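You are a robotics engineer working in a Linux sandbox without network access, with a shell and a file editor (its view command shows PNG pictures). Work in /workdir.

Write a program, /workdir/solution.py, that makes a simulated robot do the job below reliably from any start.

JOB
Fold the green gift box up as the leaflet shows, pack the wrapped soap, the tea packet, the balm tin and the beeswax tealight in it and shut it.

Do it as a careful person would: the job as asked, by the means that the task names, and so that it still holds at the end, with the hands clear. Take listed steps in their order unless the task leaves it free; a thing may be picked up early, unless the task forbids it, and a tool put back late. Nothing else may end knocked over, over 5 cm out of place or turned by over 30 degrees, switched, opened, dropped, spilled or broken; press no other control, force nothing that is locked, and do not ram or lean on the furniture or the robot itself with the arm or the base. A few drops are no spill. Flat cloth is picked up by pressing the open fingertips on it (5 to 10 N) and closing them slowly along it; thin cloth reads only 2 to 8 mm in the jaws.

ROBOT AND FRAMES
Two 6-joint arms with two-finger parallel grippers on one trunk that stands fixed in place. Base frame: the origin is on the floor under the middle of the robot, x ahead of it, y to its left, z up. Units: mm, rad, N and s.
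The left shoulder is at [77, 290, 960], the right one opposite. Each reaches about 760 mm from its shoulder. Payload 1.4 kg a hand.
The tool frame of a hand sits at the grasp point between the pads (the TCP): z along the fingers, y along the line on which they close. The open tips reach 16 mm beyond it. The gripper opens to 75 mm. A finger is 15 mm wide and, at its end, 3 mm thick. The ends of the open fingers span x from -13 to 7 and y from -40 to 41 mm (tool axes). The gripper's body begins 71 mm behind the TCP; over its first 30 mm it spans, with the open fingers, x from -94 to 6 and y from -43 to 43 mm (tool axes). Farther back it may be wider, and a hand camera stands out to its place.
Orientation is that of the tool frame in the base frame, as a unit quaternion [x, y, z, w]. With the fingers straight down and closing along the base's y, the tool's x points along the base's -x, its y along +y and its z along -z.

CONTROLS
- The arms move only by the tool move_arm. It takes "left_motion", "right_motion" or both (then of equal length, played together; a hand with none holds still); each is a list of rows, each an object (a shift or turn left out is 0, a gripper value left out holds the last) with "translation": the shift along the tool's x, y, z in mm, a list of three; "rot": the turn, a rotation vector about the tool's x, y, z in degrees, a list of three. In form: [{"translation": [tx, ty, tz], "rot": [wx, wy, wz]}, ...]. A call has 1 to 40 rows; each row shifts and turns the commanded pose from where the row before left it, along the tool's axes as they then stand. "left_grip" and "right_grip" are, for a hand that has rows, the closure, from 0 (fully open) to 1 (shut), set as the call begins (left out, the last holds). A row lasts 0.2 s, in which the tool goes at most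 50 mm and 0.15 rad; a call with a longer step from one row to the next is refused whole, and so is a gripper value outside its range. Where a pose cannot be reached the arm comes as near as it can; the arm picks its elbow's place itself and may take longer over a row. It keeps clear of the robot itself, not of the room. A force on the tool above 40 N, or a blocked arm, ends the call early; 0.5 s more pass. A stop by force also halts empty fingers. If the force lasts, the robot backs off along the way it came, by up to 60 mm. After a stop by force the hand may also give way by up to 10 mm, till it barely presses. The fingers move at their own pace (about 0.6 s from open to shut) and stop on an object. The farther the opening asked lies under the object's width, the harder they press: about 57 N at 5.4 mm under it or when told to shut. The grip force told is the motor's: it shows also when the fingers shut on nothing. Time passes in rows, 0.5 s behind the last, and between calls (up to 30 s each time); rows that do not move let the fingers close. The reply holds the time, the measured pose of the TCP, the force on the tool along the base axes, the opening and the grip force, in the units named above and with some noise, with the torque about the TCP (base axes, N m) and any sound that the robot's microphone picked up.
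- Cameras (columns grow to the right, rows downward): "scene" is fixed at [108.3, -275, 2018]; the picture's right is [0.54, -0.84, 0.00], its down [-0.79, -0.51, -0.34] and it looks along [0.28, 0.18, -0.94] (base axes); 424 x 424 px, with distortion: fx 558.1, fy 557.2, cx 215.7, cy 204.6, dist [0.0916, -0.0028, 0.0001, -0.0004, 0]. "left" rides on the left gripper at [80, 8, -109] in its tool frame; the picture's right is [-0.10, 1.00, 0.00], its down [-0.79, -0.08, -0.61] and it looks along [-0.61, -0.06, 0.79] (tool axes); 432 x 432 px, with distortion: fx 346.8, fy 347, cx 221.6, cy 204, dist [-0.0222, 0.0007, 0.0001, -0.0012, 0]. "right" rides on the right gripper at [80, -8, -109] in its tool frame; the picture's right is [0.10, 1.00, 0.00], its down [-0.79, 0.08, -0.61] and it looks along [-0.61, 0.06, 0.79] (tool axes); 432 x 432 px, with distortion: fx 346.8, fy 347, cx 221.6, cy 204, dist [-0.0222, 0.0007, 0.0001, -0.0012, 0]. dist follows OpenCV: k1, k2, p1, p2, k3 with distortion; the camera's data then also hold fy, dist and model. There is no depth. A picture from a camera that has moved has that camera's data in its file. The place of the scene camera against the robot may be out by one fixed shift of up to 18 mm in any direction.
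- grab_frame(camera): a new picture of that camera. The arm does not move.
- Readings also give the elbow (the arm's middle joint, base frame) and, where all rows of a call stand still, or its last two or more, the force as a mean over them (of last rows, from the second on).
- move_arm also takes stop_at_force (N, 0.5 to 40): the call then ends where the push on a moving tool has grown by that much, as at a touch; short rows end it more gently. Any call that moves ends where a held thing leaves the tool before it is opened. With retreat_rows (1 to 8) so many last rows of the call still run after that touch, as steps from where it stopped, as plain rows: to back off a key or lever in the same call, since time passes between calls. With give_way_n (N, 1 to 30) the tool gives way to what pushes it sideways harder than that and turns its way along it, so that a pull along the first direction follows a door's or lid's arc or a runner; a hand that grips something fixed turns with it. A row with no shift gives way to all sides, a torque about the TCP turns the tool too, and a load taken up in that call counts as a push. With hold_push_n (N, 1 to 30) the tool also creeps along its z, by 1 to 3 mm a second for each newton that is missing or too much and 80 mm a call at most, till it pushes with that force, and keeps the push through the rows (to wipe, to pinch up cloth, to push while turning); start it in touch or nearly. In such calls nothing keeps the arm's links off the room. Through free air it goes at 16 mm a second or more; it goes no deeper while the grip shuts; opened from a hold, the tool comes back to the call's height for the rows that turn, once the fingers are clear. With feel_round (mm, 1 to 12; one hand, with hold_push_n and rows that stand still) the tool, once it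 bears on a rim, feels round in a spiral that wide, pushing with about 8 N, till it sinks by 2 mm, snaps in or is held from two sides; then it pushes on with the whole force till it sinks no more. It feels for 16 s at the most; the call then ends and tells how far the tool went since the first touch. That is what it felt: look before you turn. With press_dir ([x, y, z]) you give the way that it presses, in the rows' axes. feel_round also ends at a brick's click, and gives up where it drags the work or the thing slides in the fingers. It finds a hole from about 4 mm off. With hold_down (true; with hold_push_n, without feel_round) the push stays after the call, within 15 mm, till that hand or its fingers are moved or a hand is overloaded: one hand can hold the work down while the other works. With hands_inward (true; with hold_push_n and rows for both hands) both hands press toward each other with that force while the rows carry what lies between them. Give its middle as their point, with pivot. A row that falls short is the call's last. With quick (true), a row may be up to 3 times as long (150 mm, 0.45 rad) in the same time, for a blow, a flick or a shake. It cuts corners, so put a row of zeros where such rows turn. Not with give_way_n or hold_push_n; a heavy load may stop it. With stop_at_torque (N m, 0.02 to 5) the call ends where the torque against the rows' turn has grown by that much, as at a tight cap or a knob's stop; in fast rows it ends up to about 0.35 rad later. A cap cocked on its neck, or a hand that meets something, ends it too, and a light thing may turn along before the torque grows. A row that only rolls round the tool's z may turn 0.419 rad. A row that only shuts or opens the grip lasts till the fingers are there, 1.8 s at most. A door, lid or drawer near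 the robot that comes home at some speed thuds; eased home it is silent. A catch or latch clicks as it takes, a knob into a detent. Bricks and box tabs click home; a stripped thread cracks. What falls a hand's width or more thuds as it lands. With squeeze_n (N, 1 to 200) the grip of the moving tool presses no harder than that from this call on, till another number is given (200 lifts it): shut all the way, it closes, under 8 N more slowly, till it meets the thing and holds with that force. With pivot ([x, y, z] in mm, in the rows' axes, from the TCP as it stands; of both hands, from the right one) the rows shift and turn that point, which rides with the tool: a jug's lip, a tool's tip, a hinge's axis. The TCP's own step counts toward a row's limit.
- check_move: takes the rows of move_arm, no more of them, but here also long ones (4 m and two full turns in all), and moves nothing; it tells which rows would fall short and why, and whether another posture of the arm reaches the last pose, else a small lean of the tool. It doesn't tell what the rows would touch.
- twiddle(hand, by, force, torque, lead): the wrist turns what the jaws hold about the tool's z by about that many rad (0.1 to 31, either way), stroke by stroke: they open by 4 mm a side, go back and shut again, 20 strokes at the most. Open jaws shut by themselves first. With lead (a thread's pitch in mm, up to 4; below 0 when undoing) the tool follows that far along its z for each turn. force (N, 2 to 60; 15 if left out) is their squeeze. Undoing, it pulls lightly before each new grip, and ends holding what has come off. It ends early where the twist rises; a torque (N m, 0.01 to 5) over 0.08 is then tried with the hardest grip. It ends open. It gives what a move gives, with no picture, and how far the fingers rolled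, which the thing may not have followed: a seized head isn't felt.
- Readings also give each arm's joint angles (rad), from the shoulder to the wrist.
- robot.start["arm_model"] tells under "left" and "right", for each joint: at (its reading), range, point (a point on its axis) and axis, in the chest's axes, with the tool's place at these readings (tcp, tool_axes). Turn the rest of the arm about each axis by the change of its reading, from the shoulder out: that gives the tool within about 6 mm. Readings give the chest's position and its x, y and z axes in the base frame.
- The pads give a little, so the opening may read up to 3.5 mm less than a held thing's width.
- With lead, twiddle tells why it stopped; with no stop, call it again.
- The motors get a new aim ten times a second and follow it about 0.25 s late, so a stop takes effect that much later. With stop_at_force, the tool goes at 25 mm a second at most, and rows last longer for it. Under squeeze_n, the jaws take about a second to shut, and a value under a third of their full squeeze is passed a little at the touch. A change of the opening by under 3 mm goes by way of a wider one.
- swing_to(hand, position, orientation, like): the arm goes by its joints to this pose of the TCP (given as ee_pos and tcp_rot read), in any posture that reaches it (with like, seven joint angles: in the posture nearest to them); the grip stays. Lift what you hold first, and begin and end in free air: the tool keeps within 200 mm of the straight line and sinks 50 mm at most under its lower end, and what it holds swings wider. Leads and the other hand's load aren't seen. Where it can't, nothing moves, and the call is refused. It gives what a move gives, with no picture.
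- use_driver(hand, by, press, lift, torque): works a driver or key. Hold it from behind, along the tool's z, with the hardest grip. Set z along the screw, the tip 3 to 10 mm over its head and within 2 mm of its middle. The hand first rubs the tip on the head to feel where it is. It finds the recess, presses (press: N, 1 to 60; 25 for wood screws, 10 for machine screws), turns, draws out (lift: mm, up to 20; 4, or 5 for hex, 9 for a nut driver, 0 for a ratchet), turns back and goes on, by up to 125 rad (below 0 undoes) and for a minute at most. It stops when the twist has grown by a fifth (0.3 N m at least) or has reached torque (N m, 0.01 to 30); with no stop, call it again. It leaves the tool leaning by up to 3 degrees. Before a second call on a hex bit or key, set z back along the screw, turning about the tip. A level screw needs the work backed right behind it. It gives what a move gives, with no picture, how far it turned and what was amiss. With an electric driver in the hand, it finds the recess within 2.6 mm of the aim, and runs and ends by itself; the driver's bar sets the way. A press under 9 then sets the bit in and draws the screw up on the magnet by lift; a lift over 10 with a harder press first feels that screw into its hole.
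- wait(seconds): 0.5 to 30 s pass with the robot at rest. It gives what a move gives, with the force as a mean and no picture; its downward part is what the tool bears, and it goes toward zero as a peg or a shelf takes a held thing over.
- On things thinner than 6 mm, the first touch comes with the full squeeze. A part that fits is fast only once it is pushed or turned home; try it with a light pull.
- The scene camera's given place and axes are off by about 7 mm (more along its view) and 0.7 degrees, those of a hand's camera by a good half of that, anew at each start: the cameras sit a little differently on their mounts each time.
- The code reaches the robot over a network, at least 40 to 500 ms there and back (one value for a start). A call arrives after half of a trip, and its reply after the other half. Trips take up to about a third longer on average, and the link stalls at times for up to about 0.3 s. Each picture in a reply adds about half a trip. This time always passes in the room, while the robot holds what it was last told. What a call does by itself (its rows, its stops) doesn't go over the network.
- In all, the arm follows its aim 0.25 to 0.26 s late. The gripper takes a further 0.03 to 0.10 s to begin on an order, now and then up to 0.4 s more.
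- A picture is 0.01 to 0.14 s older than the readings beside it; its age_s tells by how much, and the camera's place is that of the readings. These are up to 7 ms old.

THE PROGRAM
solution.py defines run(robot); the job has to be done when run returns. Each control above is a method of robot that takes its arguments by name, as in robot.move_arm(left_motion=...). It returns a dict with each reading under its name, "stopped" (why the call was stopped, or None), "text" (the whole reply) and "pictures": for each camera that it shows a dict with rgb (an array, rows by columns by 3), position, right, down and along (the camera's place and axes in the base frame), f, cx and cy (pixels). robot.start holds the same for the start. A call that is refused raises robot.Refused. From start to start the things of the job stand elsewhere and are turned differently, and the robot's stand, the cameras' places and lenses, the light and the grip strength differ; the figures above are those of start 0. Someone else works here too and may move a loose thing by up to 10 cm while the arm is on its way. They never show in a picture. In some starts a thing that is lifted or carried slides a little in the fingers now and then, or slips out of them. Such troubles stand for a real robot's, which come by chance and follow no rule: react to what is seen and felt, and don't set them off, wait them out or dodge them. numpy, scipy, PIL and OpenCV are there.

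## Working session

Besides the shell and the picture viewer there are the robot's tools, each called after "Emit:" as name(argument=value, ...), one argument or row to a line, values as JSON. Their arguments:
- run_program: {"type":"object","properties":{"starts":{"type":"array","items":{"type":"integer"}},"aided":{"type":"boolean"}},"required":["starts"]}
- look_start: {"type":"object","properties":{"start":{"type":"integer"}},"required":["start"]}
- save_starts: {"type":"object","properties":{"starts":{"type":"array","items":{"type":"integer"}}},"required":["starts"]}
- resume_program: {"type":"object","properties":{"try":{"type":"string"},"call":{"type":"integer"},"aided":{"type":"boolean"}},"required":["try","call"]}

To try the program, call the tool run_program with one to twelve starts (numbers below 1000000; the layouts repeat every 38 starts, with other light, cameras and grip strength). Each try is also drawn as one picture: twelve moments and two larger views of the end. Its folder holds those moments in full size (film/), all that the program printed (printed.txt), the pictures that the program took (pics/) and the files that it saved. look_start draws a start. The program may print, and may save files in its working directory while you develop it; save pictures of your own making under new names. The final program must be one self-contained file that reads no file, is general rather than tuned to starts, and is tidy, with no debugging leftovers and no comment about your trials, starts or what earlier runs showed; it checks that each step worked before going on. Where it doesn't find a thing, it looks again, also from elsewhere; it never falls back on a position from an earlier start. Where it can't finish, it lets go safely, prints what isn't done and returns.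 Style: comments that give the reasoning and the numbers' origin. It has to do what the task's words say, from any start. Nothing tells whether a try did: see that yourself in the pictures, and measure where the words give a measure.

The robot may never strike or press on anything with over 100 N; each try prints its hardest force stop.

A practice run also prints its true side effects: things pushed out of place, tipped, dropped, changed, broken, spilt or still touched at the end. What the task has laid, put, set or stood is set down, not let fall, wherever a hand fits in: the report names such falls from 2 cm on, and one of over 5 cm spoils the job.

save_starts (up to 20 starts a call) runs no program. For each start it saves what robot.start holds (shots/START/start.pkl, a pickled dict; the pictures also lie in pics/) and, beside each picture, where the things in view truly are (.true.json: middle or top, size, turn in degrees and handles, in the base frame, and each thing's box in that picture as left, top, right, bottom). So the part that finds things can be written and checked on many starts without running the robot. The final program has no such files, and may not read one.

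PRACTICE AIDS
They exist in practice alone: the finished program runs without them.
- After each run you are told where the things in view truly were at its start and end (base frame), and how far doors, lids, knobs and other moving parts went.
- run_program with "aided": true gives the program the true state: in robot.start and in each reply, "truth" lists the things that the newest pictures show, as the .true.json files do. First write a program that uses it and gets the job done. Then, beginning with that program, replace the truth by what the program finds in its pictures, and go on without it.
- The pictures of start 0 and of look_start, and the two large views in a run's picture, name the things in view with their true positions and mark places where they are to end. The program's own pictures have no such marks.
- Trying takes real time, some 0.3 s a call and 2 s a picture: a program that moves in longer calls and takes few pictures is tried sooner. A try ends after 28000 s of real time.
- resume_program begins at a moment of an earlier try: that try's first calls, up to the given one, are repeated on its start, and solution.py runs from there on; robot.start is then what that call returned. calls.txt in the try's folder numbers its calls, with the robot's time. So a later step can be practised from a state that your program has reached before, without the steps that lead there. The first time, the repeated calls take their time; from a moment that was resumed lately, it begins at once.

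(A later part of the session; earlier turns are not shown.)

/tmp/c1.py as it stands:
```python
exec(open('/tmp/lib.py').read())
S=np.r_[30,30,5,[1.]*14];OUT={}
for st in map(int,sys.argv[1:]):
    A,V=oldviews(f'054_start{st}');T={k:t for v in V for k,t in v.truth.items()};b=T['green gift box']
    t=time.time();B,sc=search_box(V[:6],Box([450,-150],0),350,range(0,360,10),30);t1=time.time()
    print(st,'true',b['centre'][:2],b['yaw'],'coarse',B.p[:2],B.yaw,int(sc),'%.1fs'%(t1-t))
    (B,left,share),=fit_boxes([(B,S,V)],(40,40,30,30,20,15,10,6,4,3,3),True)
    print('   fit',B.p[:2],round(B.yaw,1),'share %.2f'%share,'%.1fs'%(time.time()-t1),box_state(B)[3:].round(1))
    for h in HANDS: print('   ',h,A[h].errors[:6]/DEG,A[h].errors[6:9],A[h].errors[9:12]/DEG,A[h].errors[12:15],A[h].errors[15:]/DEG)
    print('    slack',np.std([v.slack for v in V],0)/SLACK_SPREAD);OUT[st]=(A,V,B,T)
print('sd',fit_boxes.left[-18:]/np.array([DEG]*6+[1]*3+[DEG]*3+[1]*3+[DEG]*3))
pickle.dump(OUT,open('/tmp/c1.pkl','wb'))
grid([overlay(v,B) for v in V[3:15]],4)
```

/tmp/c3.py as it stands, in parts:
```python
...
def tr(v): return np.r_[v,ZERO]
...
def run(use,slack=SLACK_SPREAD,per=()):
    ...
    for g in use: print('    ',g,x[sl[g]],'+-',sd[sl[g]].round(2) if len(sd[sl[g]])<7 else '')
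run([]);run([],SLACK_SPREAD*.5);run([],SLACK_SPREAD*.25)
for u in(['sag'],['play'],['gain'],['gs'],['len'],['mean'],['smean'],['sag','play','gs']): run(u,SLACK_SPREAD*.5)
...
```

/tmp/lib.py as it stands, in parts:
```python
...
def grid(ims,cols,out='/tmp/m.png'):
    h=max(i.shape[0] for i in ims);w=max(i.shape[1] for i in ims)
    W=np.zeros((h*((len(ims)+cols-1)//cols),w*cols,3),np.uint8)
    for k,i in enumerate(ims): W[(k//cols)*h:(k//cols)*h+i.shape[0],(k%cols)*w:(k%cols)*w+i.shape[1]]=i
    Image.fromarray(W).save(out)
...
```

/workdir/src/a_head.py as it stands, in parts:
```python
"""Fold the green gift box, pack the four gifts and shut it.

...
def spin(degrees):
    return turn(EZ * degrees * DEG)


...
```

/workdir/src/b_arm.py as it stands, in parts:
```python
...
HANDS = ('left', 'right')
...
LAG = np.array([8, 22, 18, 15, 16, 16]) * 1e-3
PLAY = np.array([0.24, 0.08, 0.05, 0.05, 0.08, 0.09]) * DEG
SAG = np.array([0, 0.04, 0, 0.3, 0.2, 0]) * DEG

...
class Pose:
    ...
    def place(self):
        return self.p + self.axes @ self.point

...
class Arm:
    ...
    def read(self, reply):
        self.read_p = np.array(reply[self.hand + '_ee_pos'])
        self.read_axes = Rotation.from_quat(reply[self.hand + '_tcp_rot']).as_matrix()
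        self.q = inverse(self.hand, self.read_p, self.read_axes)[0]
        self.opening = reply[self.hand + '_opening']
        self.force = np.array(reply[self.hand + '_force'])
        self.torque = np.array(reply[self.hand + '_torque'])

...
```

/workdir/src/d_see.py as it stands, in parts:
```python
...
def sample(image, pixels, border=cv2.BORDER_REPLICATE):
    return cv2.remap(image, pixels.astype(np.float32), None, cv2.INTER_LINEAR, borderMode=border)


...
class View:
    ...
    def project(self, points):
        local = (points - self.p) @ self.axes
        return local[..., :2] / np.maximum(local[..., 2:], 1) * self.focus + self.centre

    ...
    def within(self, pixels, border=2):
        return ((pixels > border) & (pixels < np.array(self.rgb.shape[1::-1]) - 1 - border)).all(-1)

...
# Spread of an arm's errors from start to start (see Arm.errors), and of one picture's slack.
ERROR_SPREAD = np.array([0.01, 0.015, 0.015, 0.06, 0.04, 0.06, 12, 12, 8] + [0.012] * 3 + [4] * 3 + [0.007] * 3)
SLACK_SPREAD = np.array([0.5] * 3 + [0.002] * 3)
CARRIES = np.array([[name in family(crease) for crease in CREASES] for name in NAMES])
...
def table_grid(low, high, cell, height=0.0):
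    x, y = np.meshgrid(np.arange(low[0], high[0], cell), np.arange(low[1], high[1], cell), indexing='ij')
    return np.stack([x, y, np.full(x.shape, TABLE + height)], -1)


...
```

```bash
cd /workdir; python3 - <<'E'
s=open('/tmp/c3.py').read()
s=s.replace("'len':(","'scale':(np.array([tr(v.p-[450,-200,733])*.01]),1),'dist':(np.array([tr(v.axes[:,2]*(v.p[2]-733)/v.axes[2,2])*-.01]),1),'len':(")
s=s.split("run([]);")[0]+'''
for u in(['play','scale'],['play','dist'],['play','scale','dist'],['play','scale','gs','sag'],['play','scale','gs','sag','gain','len','dist'],['play','scale','gs','sag','mean']): run(u,SLACK_SPREAD*.4)
run(['play','scale','gs','sag'],SLACK_SPREAD*.25)
run(['play','scale','gs','sag'],SLACK_SPREAD*.25,[('play',.25)])
run(['play','scale','gs','sag'],SLACK_SPREAD*.25,[('play',.25),('sag',.15)])
'''
open('/tmp/c4.py','w').write(s)
E
python3 /tmp/c4.py
```

```text
['play', 'scale'] () [0.2 0. ] chi2 462 of 780  -2logL -2746
     play [-0.04  0.02 -0.03  0.01  0.06  0.02] +- [0.01 0.01 0.01 0.01 0.01 0.01]
     scale [0.36] +- [0.07]
['play', 'dist'] () [0.2 0. ] chi2 464 of 780  -2logL -2745
     play [-0.05  0.02 -0.05  0.01  0.05  0.02] +- [0.01 0.01 0.01 0.01 0.01 0.01]
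     dist [-0.44] +- [0.09]
['play', 'scale', 'dist'] () [0.2 0. ] chi2 453 of 780  -2logL -2751
     play [-0.04  0.02 -0.04  0.01  0.06  0.02] +- [0.01 0.01 0.01 0.01 0.01 0.01]
     scale [0.26] +- [0.08]
     dist [-0.31] +- [0.1]
['play', 'scale', 'gs', 'sag'] () [0.2 0. ] chi2 418 of 780  -2logL -2755
     play [-0.04  0.02 -0.04  0.    0.05  0.02] +- [0.01 0.01 0.01 0.01 0.01 0.01]
     scale [0.35] +- [0.08]
     gs [ 0.   -0.07  0.21  0.06  0.05 -0.02] +- [0.3  0.21 0.21 0.01 0.02 0.06]
     sag [ 0.    0.02 -0.01  0.06  0.07 -0.  ] +- [0.3  0.01 0.03 0.06 0.11 0.3 ]
['play', 'scale', 'gs', 'sag', 'gain', 'len', 'dist'] () [0.2 0. ] chi2 399 of 780  -2logL -2730
     play [-0.05  0.02 -0.04 -0.    0.05  0.01] +- [0.01 0.01 0.01 0.01 0.02 0.02]
     scale [0.12] +- [0.39]
     gs [ 0.   -0.26  0.1   0.05  0.04 -0.03] +- [0.3  0.24 0.24 0.02 0.02 0.06]
     sag [ 0.    0.08 -0.02  0.07  0.19 -0.  ] +- [0.3  0.03 0.05 0.11 0.23 0.3 ]
     gain [-0.05 -0.31  0.28  0.25  0.07 -0.  ] +- [0.04 0.2  0.13 0.13 0.14 0.01]
     len [-0.18 -0.14 -1.19] +- [1.2  1.14 0.9 ]
     dist [-0.08] +- [0.15]
['play', 'scale', 'gs', 'sag', 'mean'] () [0.2 0. ] chi2 380 of 780  -2logL -2755
     play [-0.04  0.02 -0.04  0.    0.05  0.02] +- [0.01 0.01 0.01 0.01 0.01 0.01]
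     scale [0.4] +- [0.08]
     gs [ 0.    0.    0.04  0.06  0.04 -0.01] +- [0.3  0.29 0.28 0.01 0.02 0.06]
     sag [ 0.    0.01 -0.01  0.05  0.09 -0.  ] +- [0.3  0.01 0.03 0.06 0.12 0.3 ]
     mean [ 0.51  0.03  0.34 -0.02  0.52 -0.05 -0.   -0.07 -0.04  0.32 -1.31  0.22 -0.05  0.14 -0.31 -0.11 -0.24 -0.22] +- 
['play', 'scale', 'gs', 'sag'] () [0.12 0.  ] chi2 551 of 780  -2logL -2720
     play [-0.05  0.02 -0.04 -0.    0.05  0.02] +- [0.01 0.01 0.01 0.01 0.01 0.01]
     scale [0.39] +- [0.07]
     gs [ 0.   -0.04  0.18  0.05  0.04 -0.02] +- [0.3  0.21 0.2  0.01 0.02 0.06]
     sag [ 0.    0.02  0.01  0.07  0.12 -0.  ] +- [0.3  0.01 0.03 0.05 0.09 0.3 ]
['play', 'scale', 'gs', 'sag'] [('play', 0.25)] [0.12 0.  ] chi2 395 of 780  -2logL -2751
     play [-0.04  0.01 -0.05 -0.    0.04  0.01] +- [0.01 0.02 0.02 0.01 0.02 0.02]
     scale [0.3] +- [0.08]
     gs [ 0.   -0.02  0.22  0.03  0.04 -0.  ] +- [0.3  0.21 0.21 0.01 0.02 0.06]
     sag [ 0.    0.01 -0.03  0.14  0.09 -0.  ] +- [0.3  0.01 0.03 0.05 0.1  0.3 ]
['play', 'scale', 'gs', 'sag'] [('play', 0.25), ('sag', 0.15)] [0.12 0.  ] chi2 375 of 780  -2logL -2741
     play [-0.04  0.01 -0.04 -0.    0.03  0.01] +- [0.01 0.02 0.02 0.02 0.02 0.02]
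     scale [0.31] +- [0.08]
     gs [ 0.   -0.04  0.2   0.04  0.05  0.  ] +- [0.3  0.21 0.21 0.01 0.02 0.06]
     sag [ 0.    0.01 -0.01  0.11  0.06  0.  ] +- [0.3  0.01 0.04 0.06 0.1  0.3 ]
```

```bash
cd /workdir; sed -i 's/PLAY = np.array(\[0.24, 0.08, 0.05, 0.05, 0.08, 0.09\])/PLAY = np.array([0.2, 0.1, 0.02, 0.05, 0.13, 0.11])/; s/SAG = np.array(\[0, 0.04, 0, 0.3, 0.2, 0\])/SAG = np.array([0, 0.05, 0, 0.4, 0.3, 0])/' src/b_arm.py; sed -i 's/\[0.012\] \* 3/[0.015] * 3/; s/SLACK_SPREAD = np.array(\[0.5\] \* 3 + \[0.002\] \* 3)/SLACK_SPREAD = np.array([0.3] * 3 + [0.0012] * 3)/' src/d_see.py; python3 /tmp/c1.py 24 35 33 3 25 29 30 28 >/dev/null
cat > /tmp/c5.py <<'E'
exec(open('/tmp/lib.py').read())
OUT=pickle.load(open('/tmp/c1.pkl','rb'));ims=[];acc={h:0 for h in HANDS}
res=.25;zs=np.arange(-50,35,res);ys=np.arange(-70,70,res);G=np.stack(np.broadcast_arrays(3.,ys[None],zs[:,None]),-1)
for st,(A,V,B,T) in OUT.items():
    for h in HANDS:
        W=[v for v in V if v.arm.hand==h];v=W[0];v.slack[:]=0;v.place()
        m=np.mean([w.rgb for w in W],0);im=cv2.remap(m,v.project(v.tool_p+G@v.tool.T).astype(np.float32),None,cv2.INTER_CUBIC);acc[h]=acc[h]+im/8
        if st in(24,3): ims.append(im)
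        print(st,h,[w.opening for w in W],A[h].mount[0])
ims+=list(acc.values());ims=[np.clip(i*1.4,0,255).astype(np.uint8) for i in ims]
for im in ims:
    for y in(-37.5,37.5): im[::4,int((y+70)/res)]=255
    im[int(66/res),::4]=255
grid([ims[i] for i in(0,2,4,1,3,5)],3)
E
python3 /tmp/c5.py | head -6
```

```text
24 left [74.9, 74.9, 74.9, 74.9, 74.9, 74.9, 74.9, 74.9, 74.9] [  78.59    8.29 -108.29]
24 right [74.8, 74.8, 74.8, 74.8, 74.8, 74.8, 74.8, 74.8, 74.8] [  79.38   -8.34 -109.33]
35 left [75.1, 75.1, 75.1, 75.1, 75.1, 75.1, 75.1, 75.1, 75.1] [  79.69    6.71 -108.82]
35 right [75.3, 75.3, 75.3, 75.3, 75.3, 75.3, 75.3, 75.3, 75.3] [  80.37   -8.57 -109.16]
33 left [75.0, 75.0, 75.0, 75.0, 75.0, 75.0, 75.0, 75.0, 75.0] [  78.47    8.45 -108.58]
33 right [75.3, 75.3, 75.3, 75.3, 75.3, 75.3, 75.3, 75.3, 75.3] [  79.29   -8.28 -109.23]
```

View /tmp/m.png

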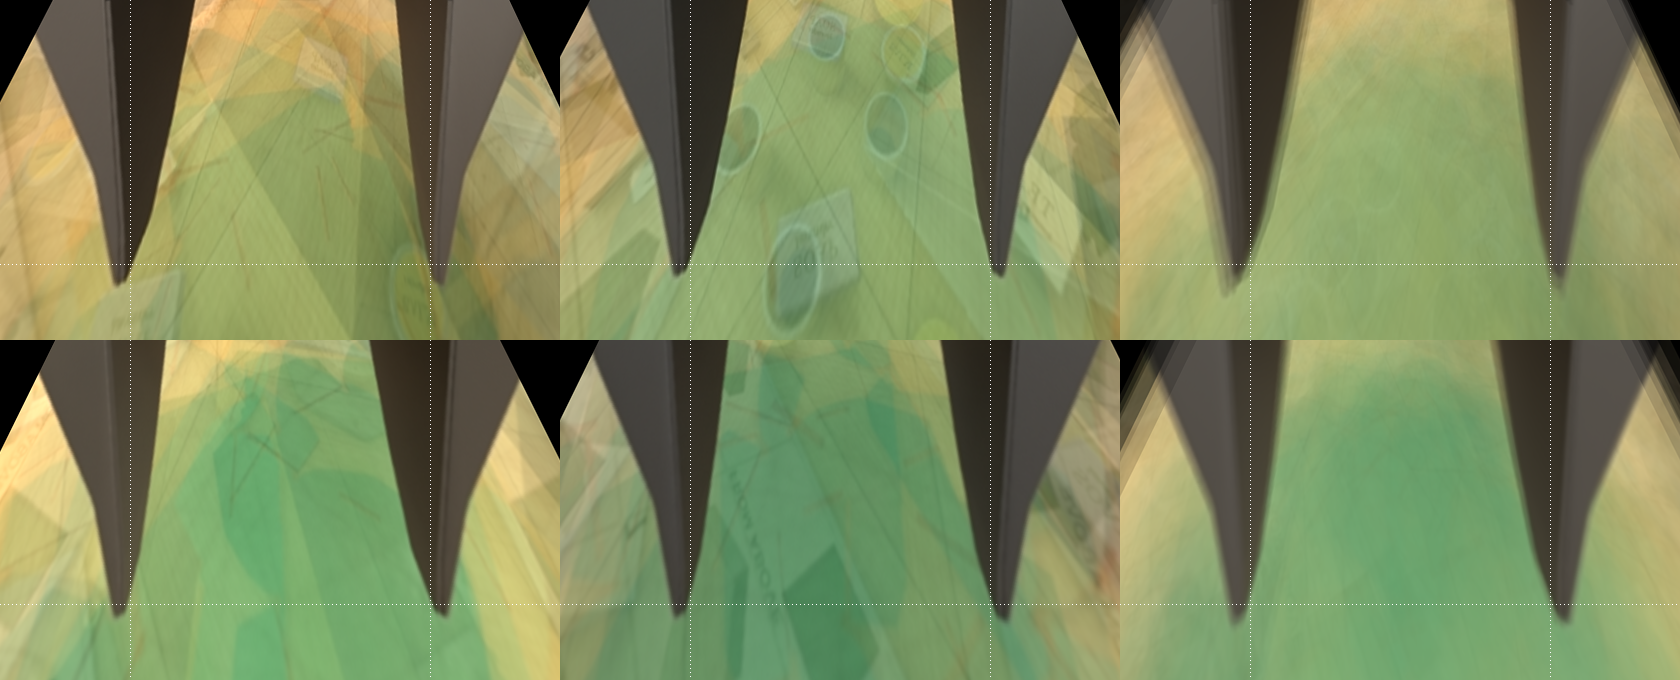

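```bash
cd /workdir; cat > /tmp/c6.py <<'E'
exec(open('/tmp/lib.py').read())
import warnings;warnings.simplefilter('ignore')
OUT=pickle.load(open('/tmp/c1.pkl','rb'));ims=[]
G=table_grid((150,-650),(950,750),2.5)
for st,(A,V,B,T) in OUT.items():
    S=[];W=[]
    for v in V:
        uv=v.project(G);ok=(sample(v.hidden.astype(np.float32),uv)<.1)&v.within(uv);d=G-v.p;S.append(sample(v.rgb,uv));W.append(ok*(-d[...,2]/np.linalg.norm(d,axis=-1))**12)
    W=np.array(W)[...,None];m=(np.array(S)*W).sum(0)/(W.sum(0)+1e-9);im=m[::-1,::-1].astype(np.uint8).copy();cv2.putText(im,str(st),(3,14),0,.5,(255,255,0));ims.append(im)
grid(ims,3)
print([(k,t.get('centre'),t.get('size')) for k,t in T.items() if not k.startswith('green gift box ')])
E
python3 /tmp/c6.py
```

```text
[('green gift box', [436.0, -265.0, 731.0], [173.0, 138.0, 3.0]), ('wrapped soap', [641.0, 63.0, 739.0], [60.0, 40.0, 18.0]), ('tea packet', [418.0, 166.0, 739.0], [60.0, 44.0, 18.0]), ('balm tin', [405.0, 45.0, 739.0], [50.0, 50.0, 18.0]), ('beeswax tealight', [570.0, 166.0, 738.0], [39.0, 39.0, 16.0]), ('wick pin', [632.0, 353.0, 800.0], [14.0, 14.0, 130.0]), ('mould tube', [402.0, 445.0, 772.0], [35.0, 35.0, 85.0])]
```

View /tmp/m.png

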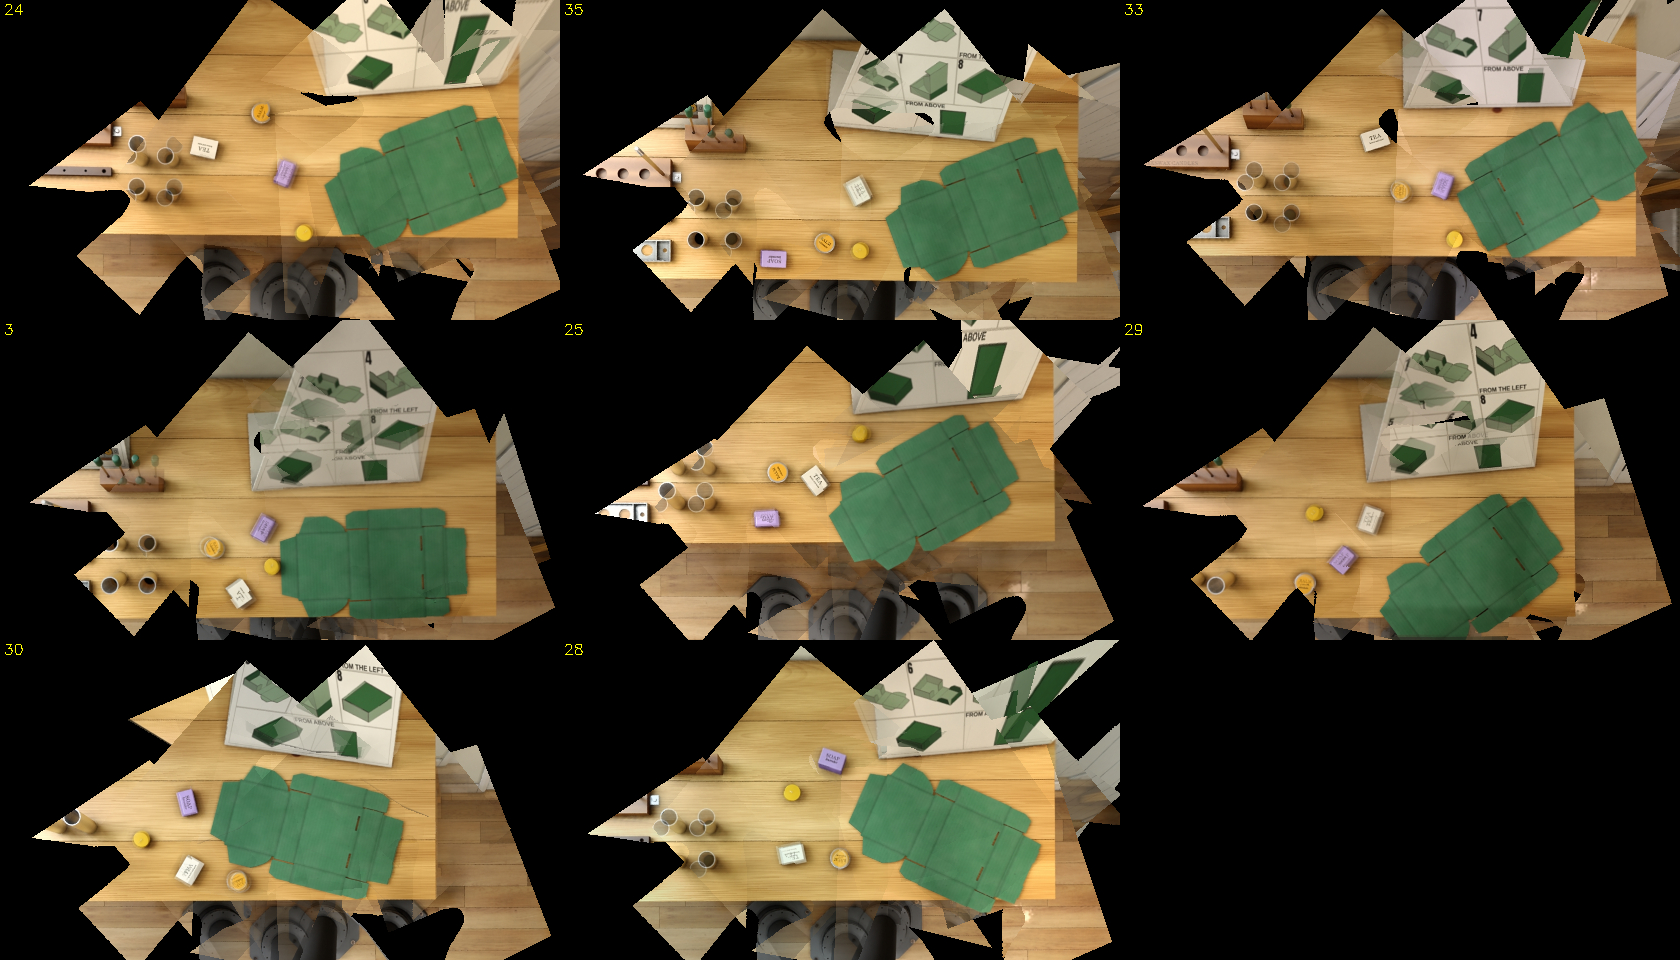

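```bash
cd /workdir; cat > /tmp/c7.py <<'E'
exec(open('/tmp/lib.py').read())
OUT=pickle.load(open('/tmp/c1.pkl','rb'));ims=[]
for name in('wrapped soap','tea packet','balm tin','beeswax tealight'):
  for k in (0,1):
    for st,(A,V,B,T) in OUT.items():
        b=T['green gift box'];c=B.p+spin(B.yaw-b['yaw'])@(np.array(T[name]['centre'])-b['centre']);G=table_grid(c-50,c+50,.5,T[name]['size'][2]);L=[]
        for v in V:
            uv=v.project(G);ok=(sample(v.hidden.astype(np.float32),uv)<.1)&v.within(uv)
            if ok[50:150,50:150].mean()>.8: L.append((np.linalg.norm((v.p-c)[:2]),cv2.remap(v.rgb,uv.astype(np.float32),None,cv2.INTER_CUBIC)))
        L.sort(key=lambda x:x[0]);im=np.clip(L[-k][1],0,255).astype(np.uint8)[:200,:200].copy() if L else np.zeros((200,200,3),np.uint8);cv2.putText(im,'%d n%d'%(st,len(L)),(3,14),0,.5,(0,0,255));ims.append(im)
grid(ims,8)
E
python3 /tmp/c7.py
```

```text
(no output)
```

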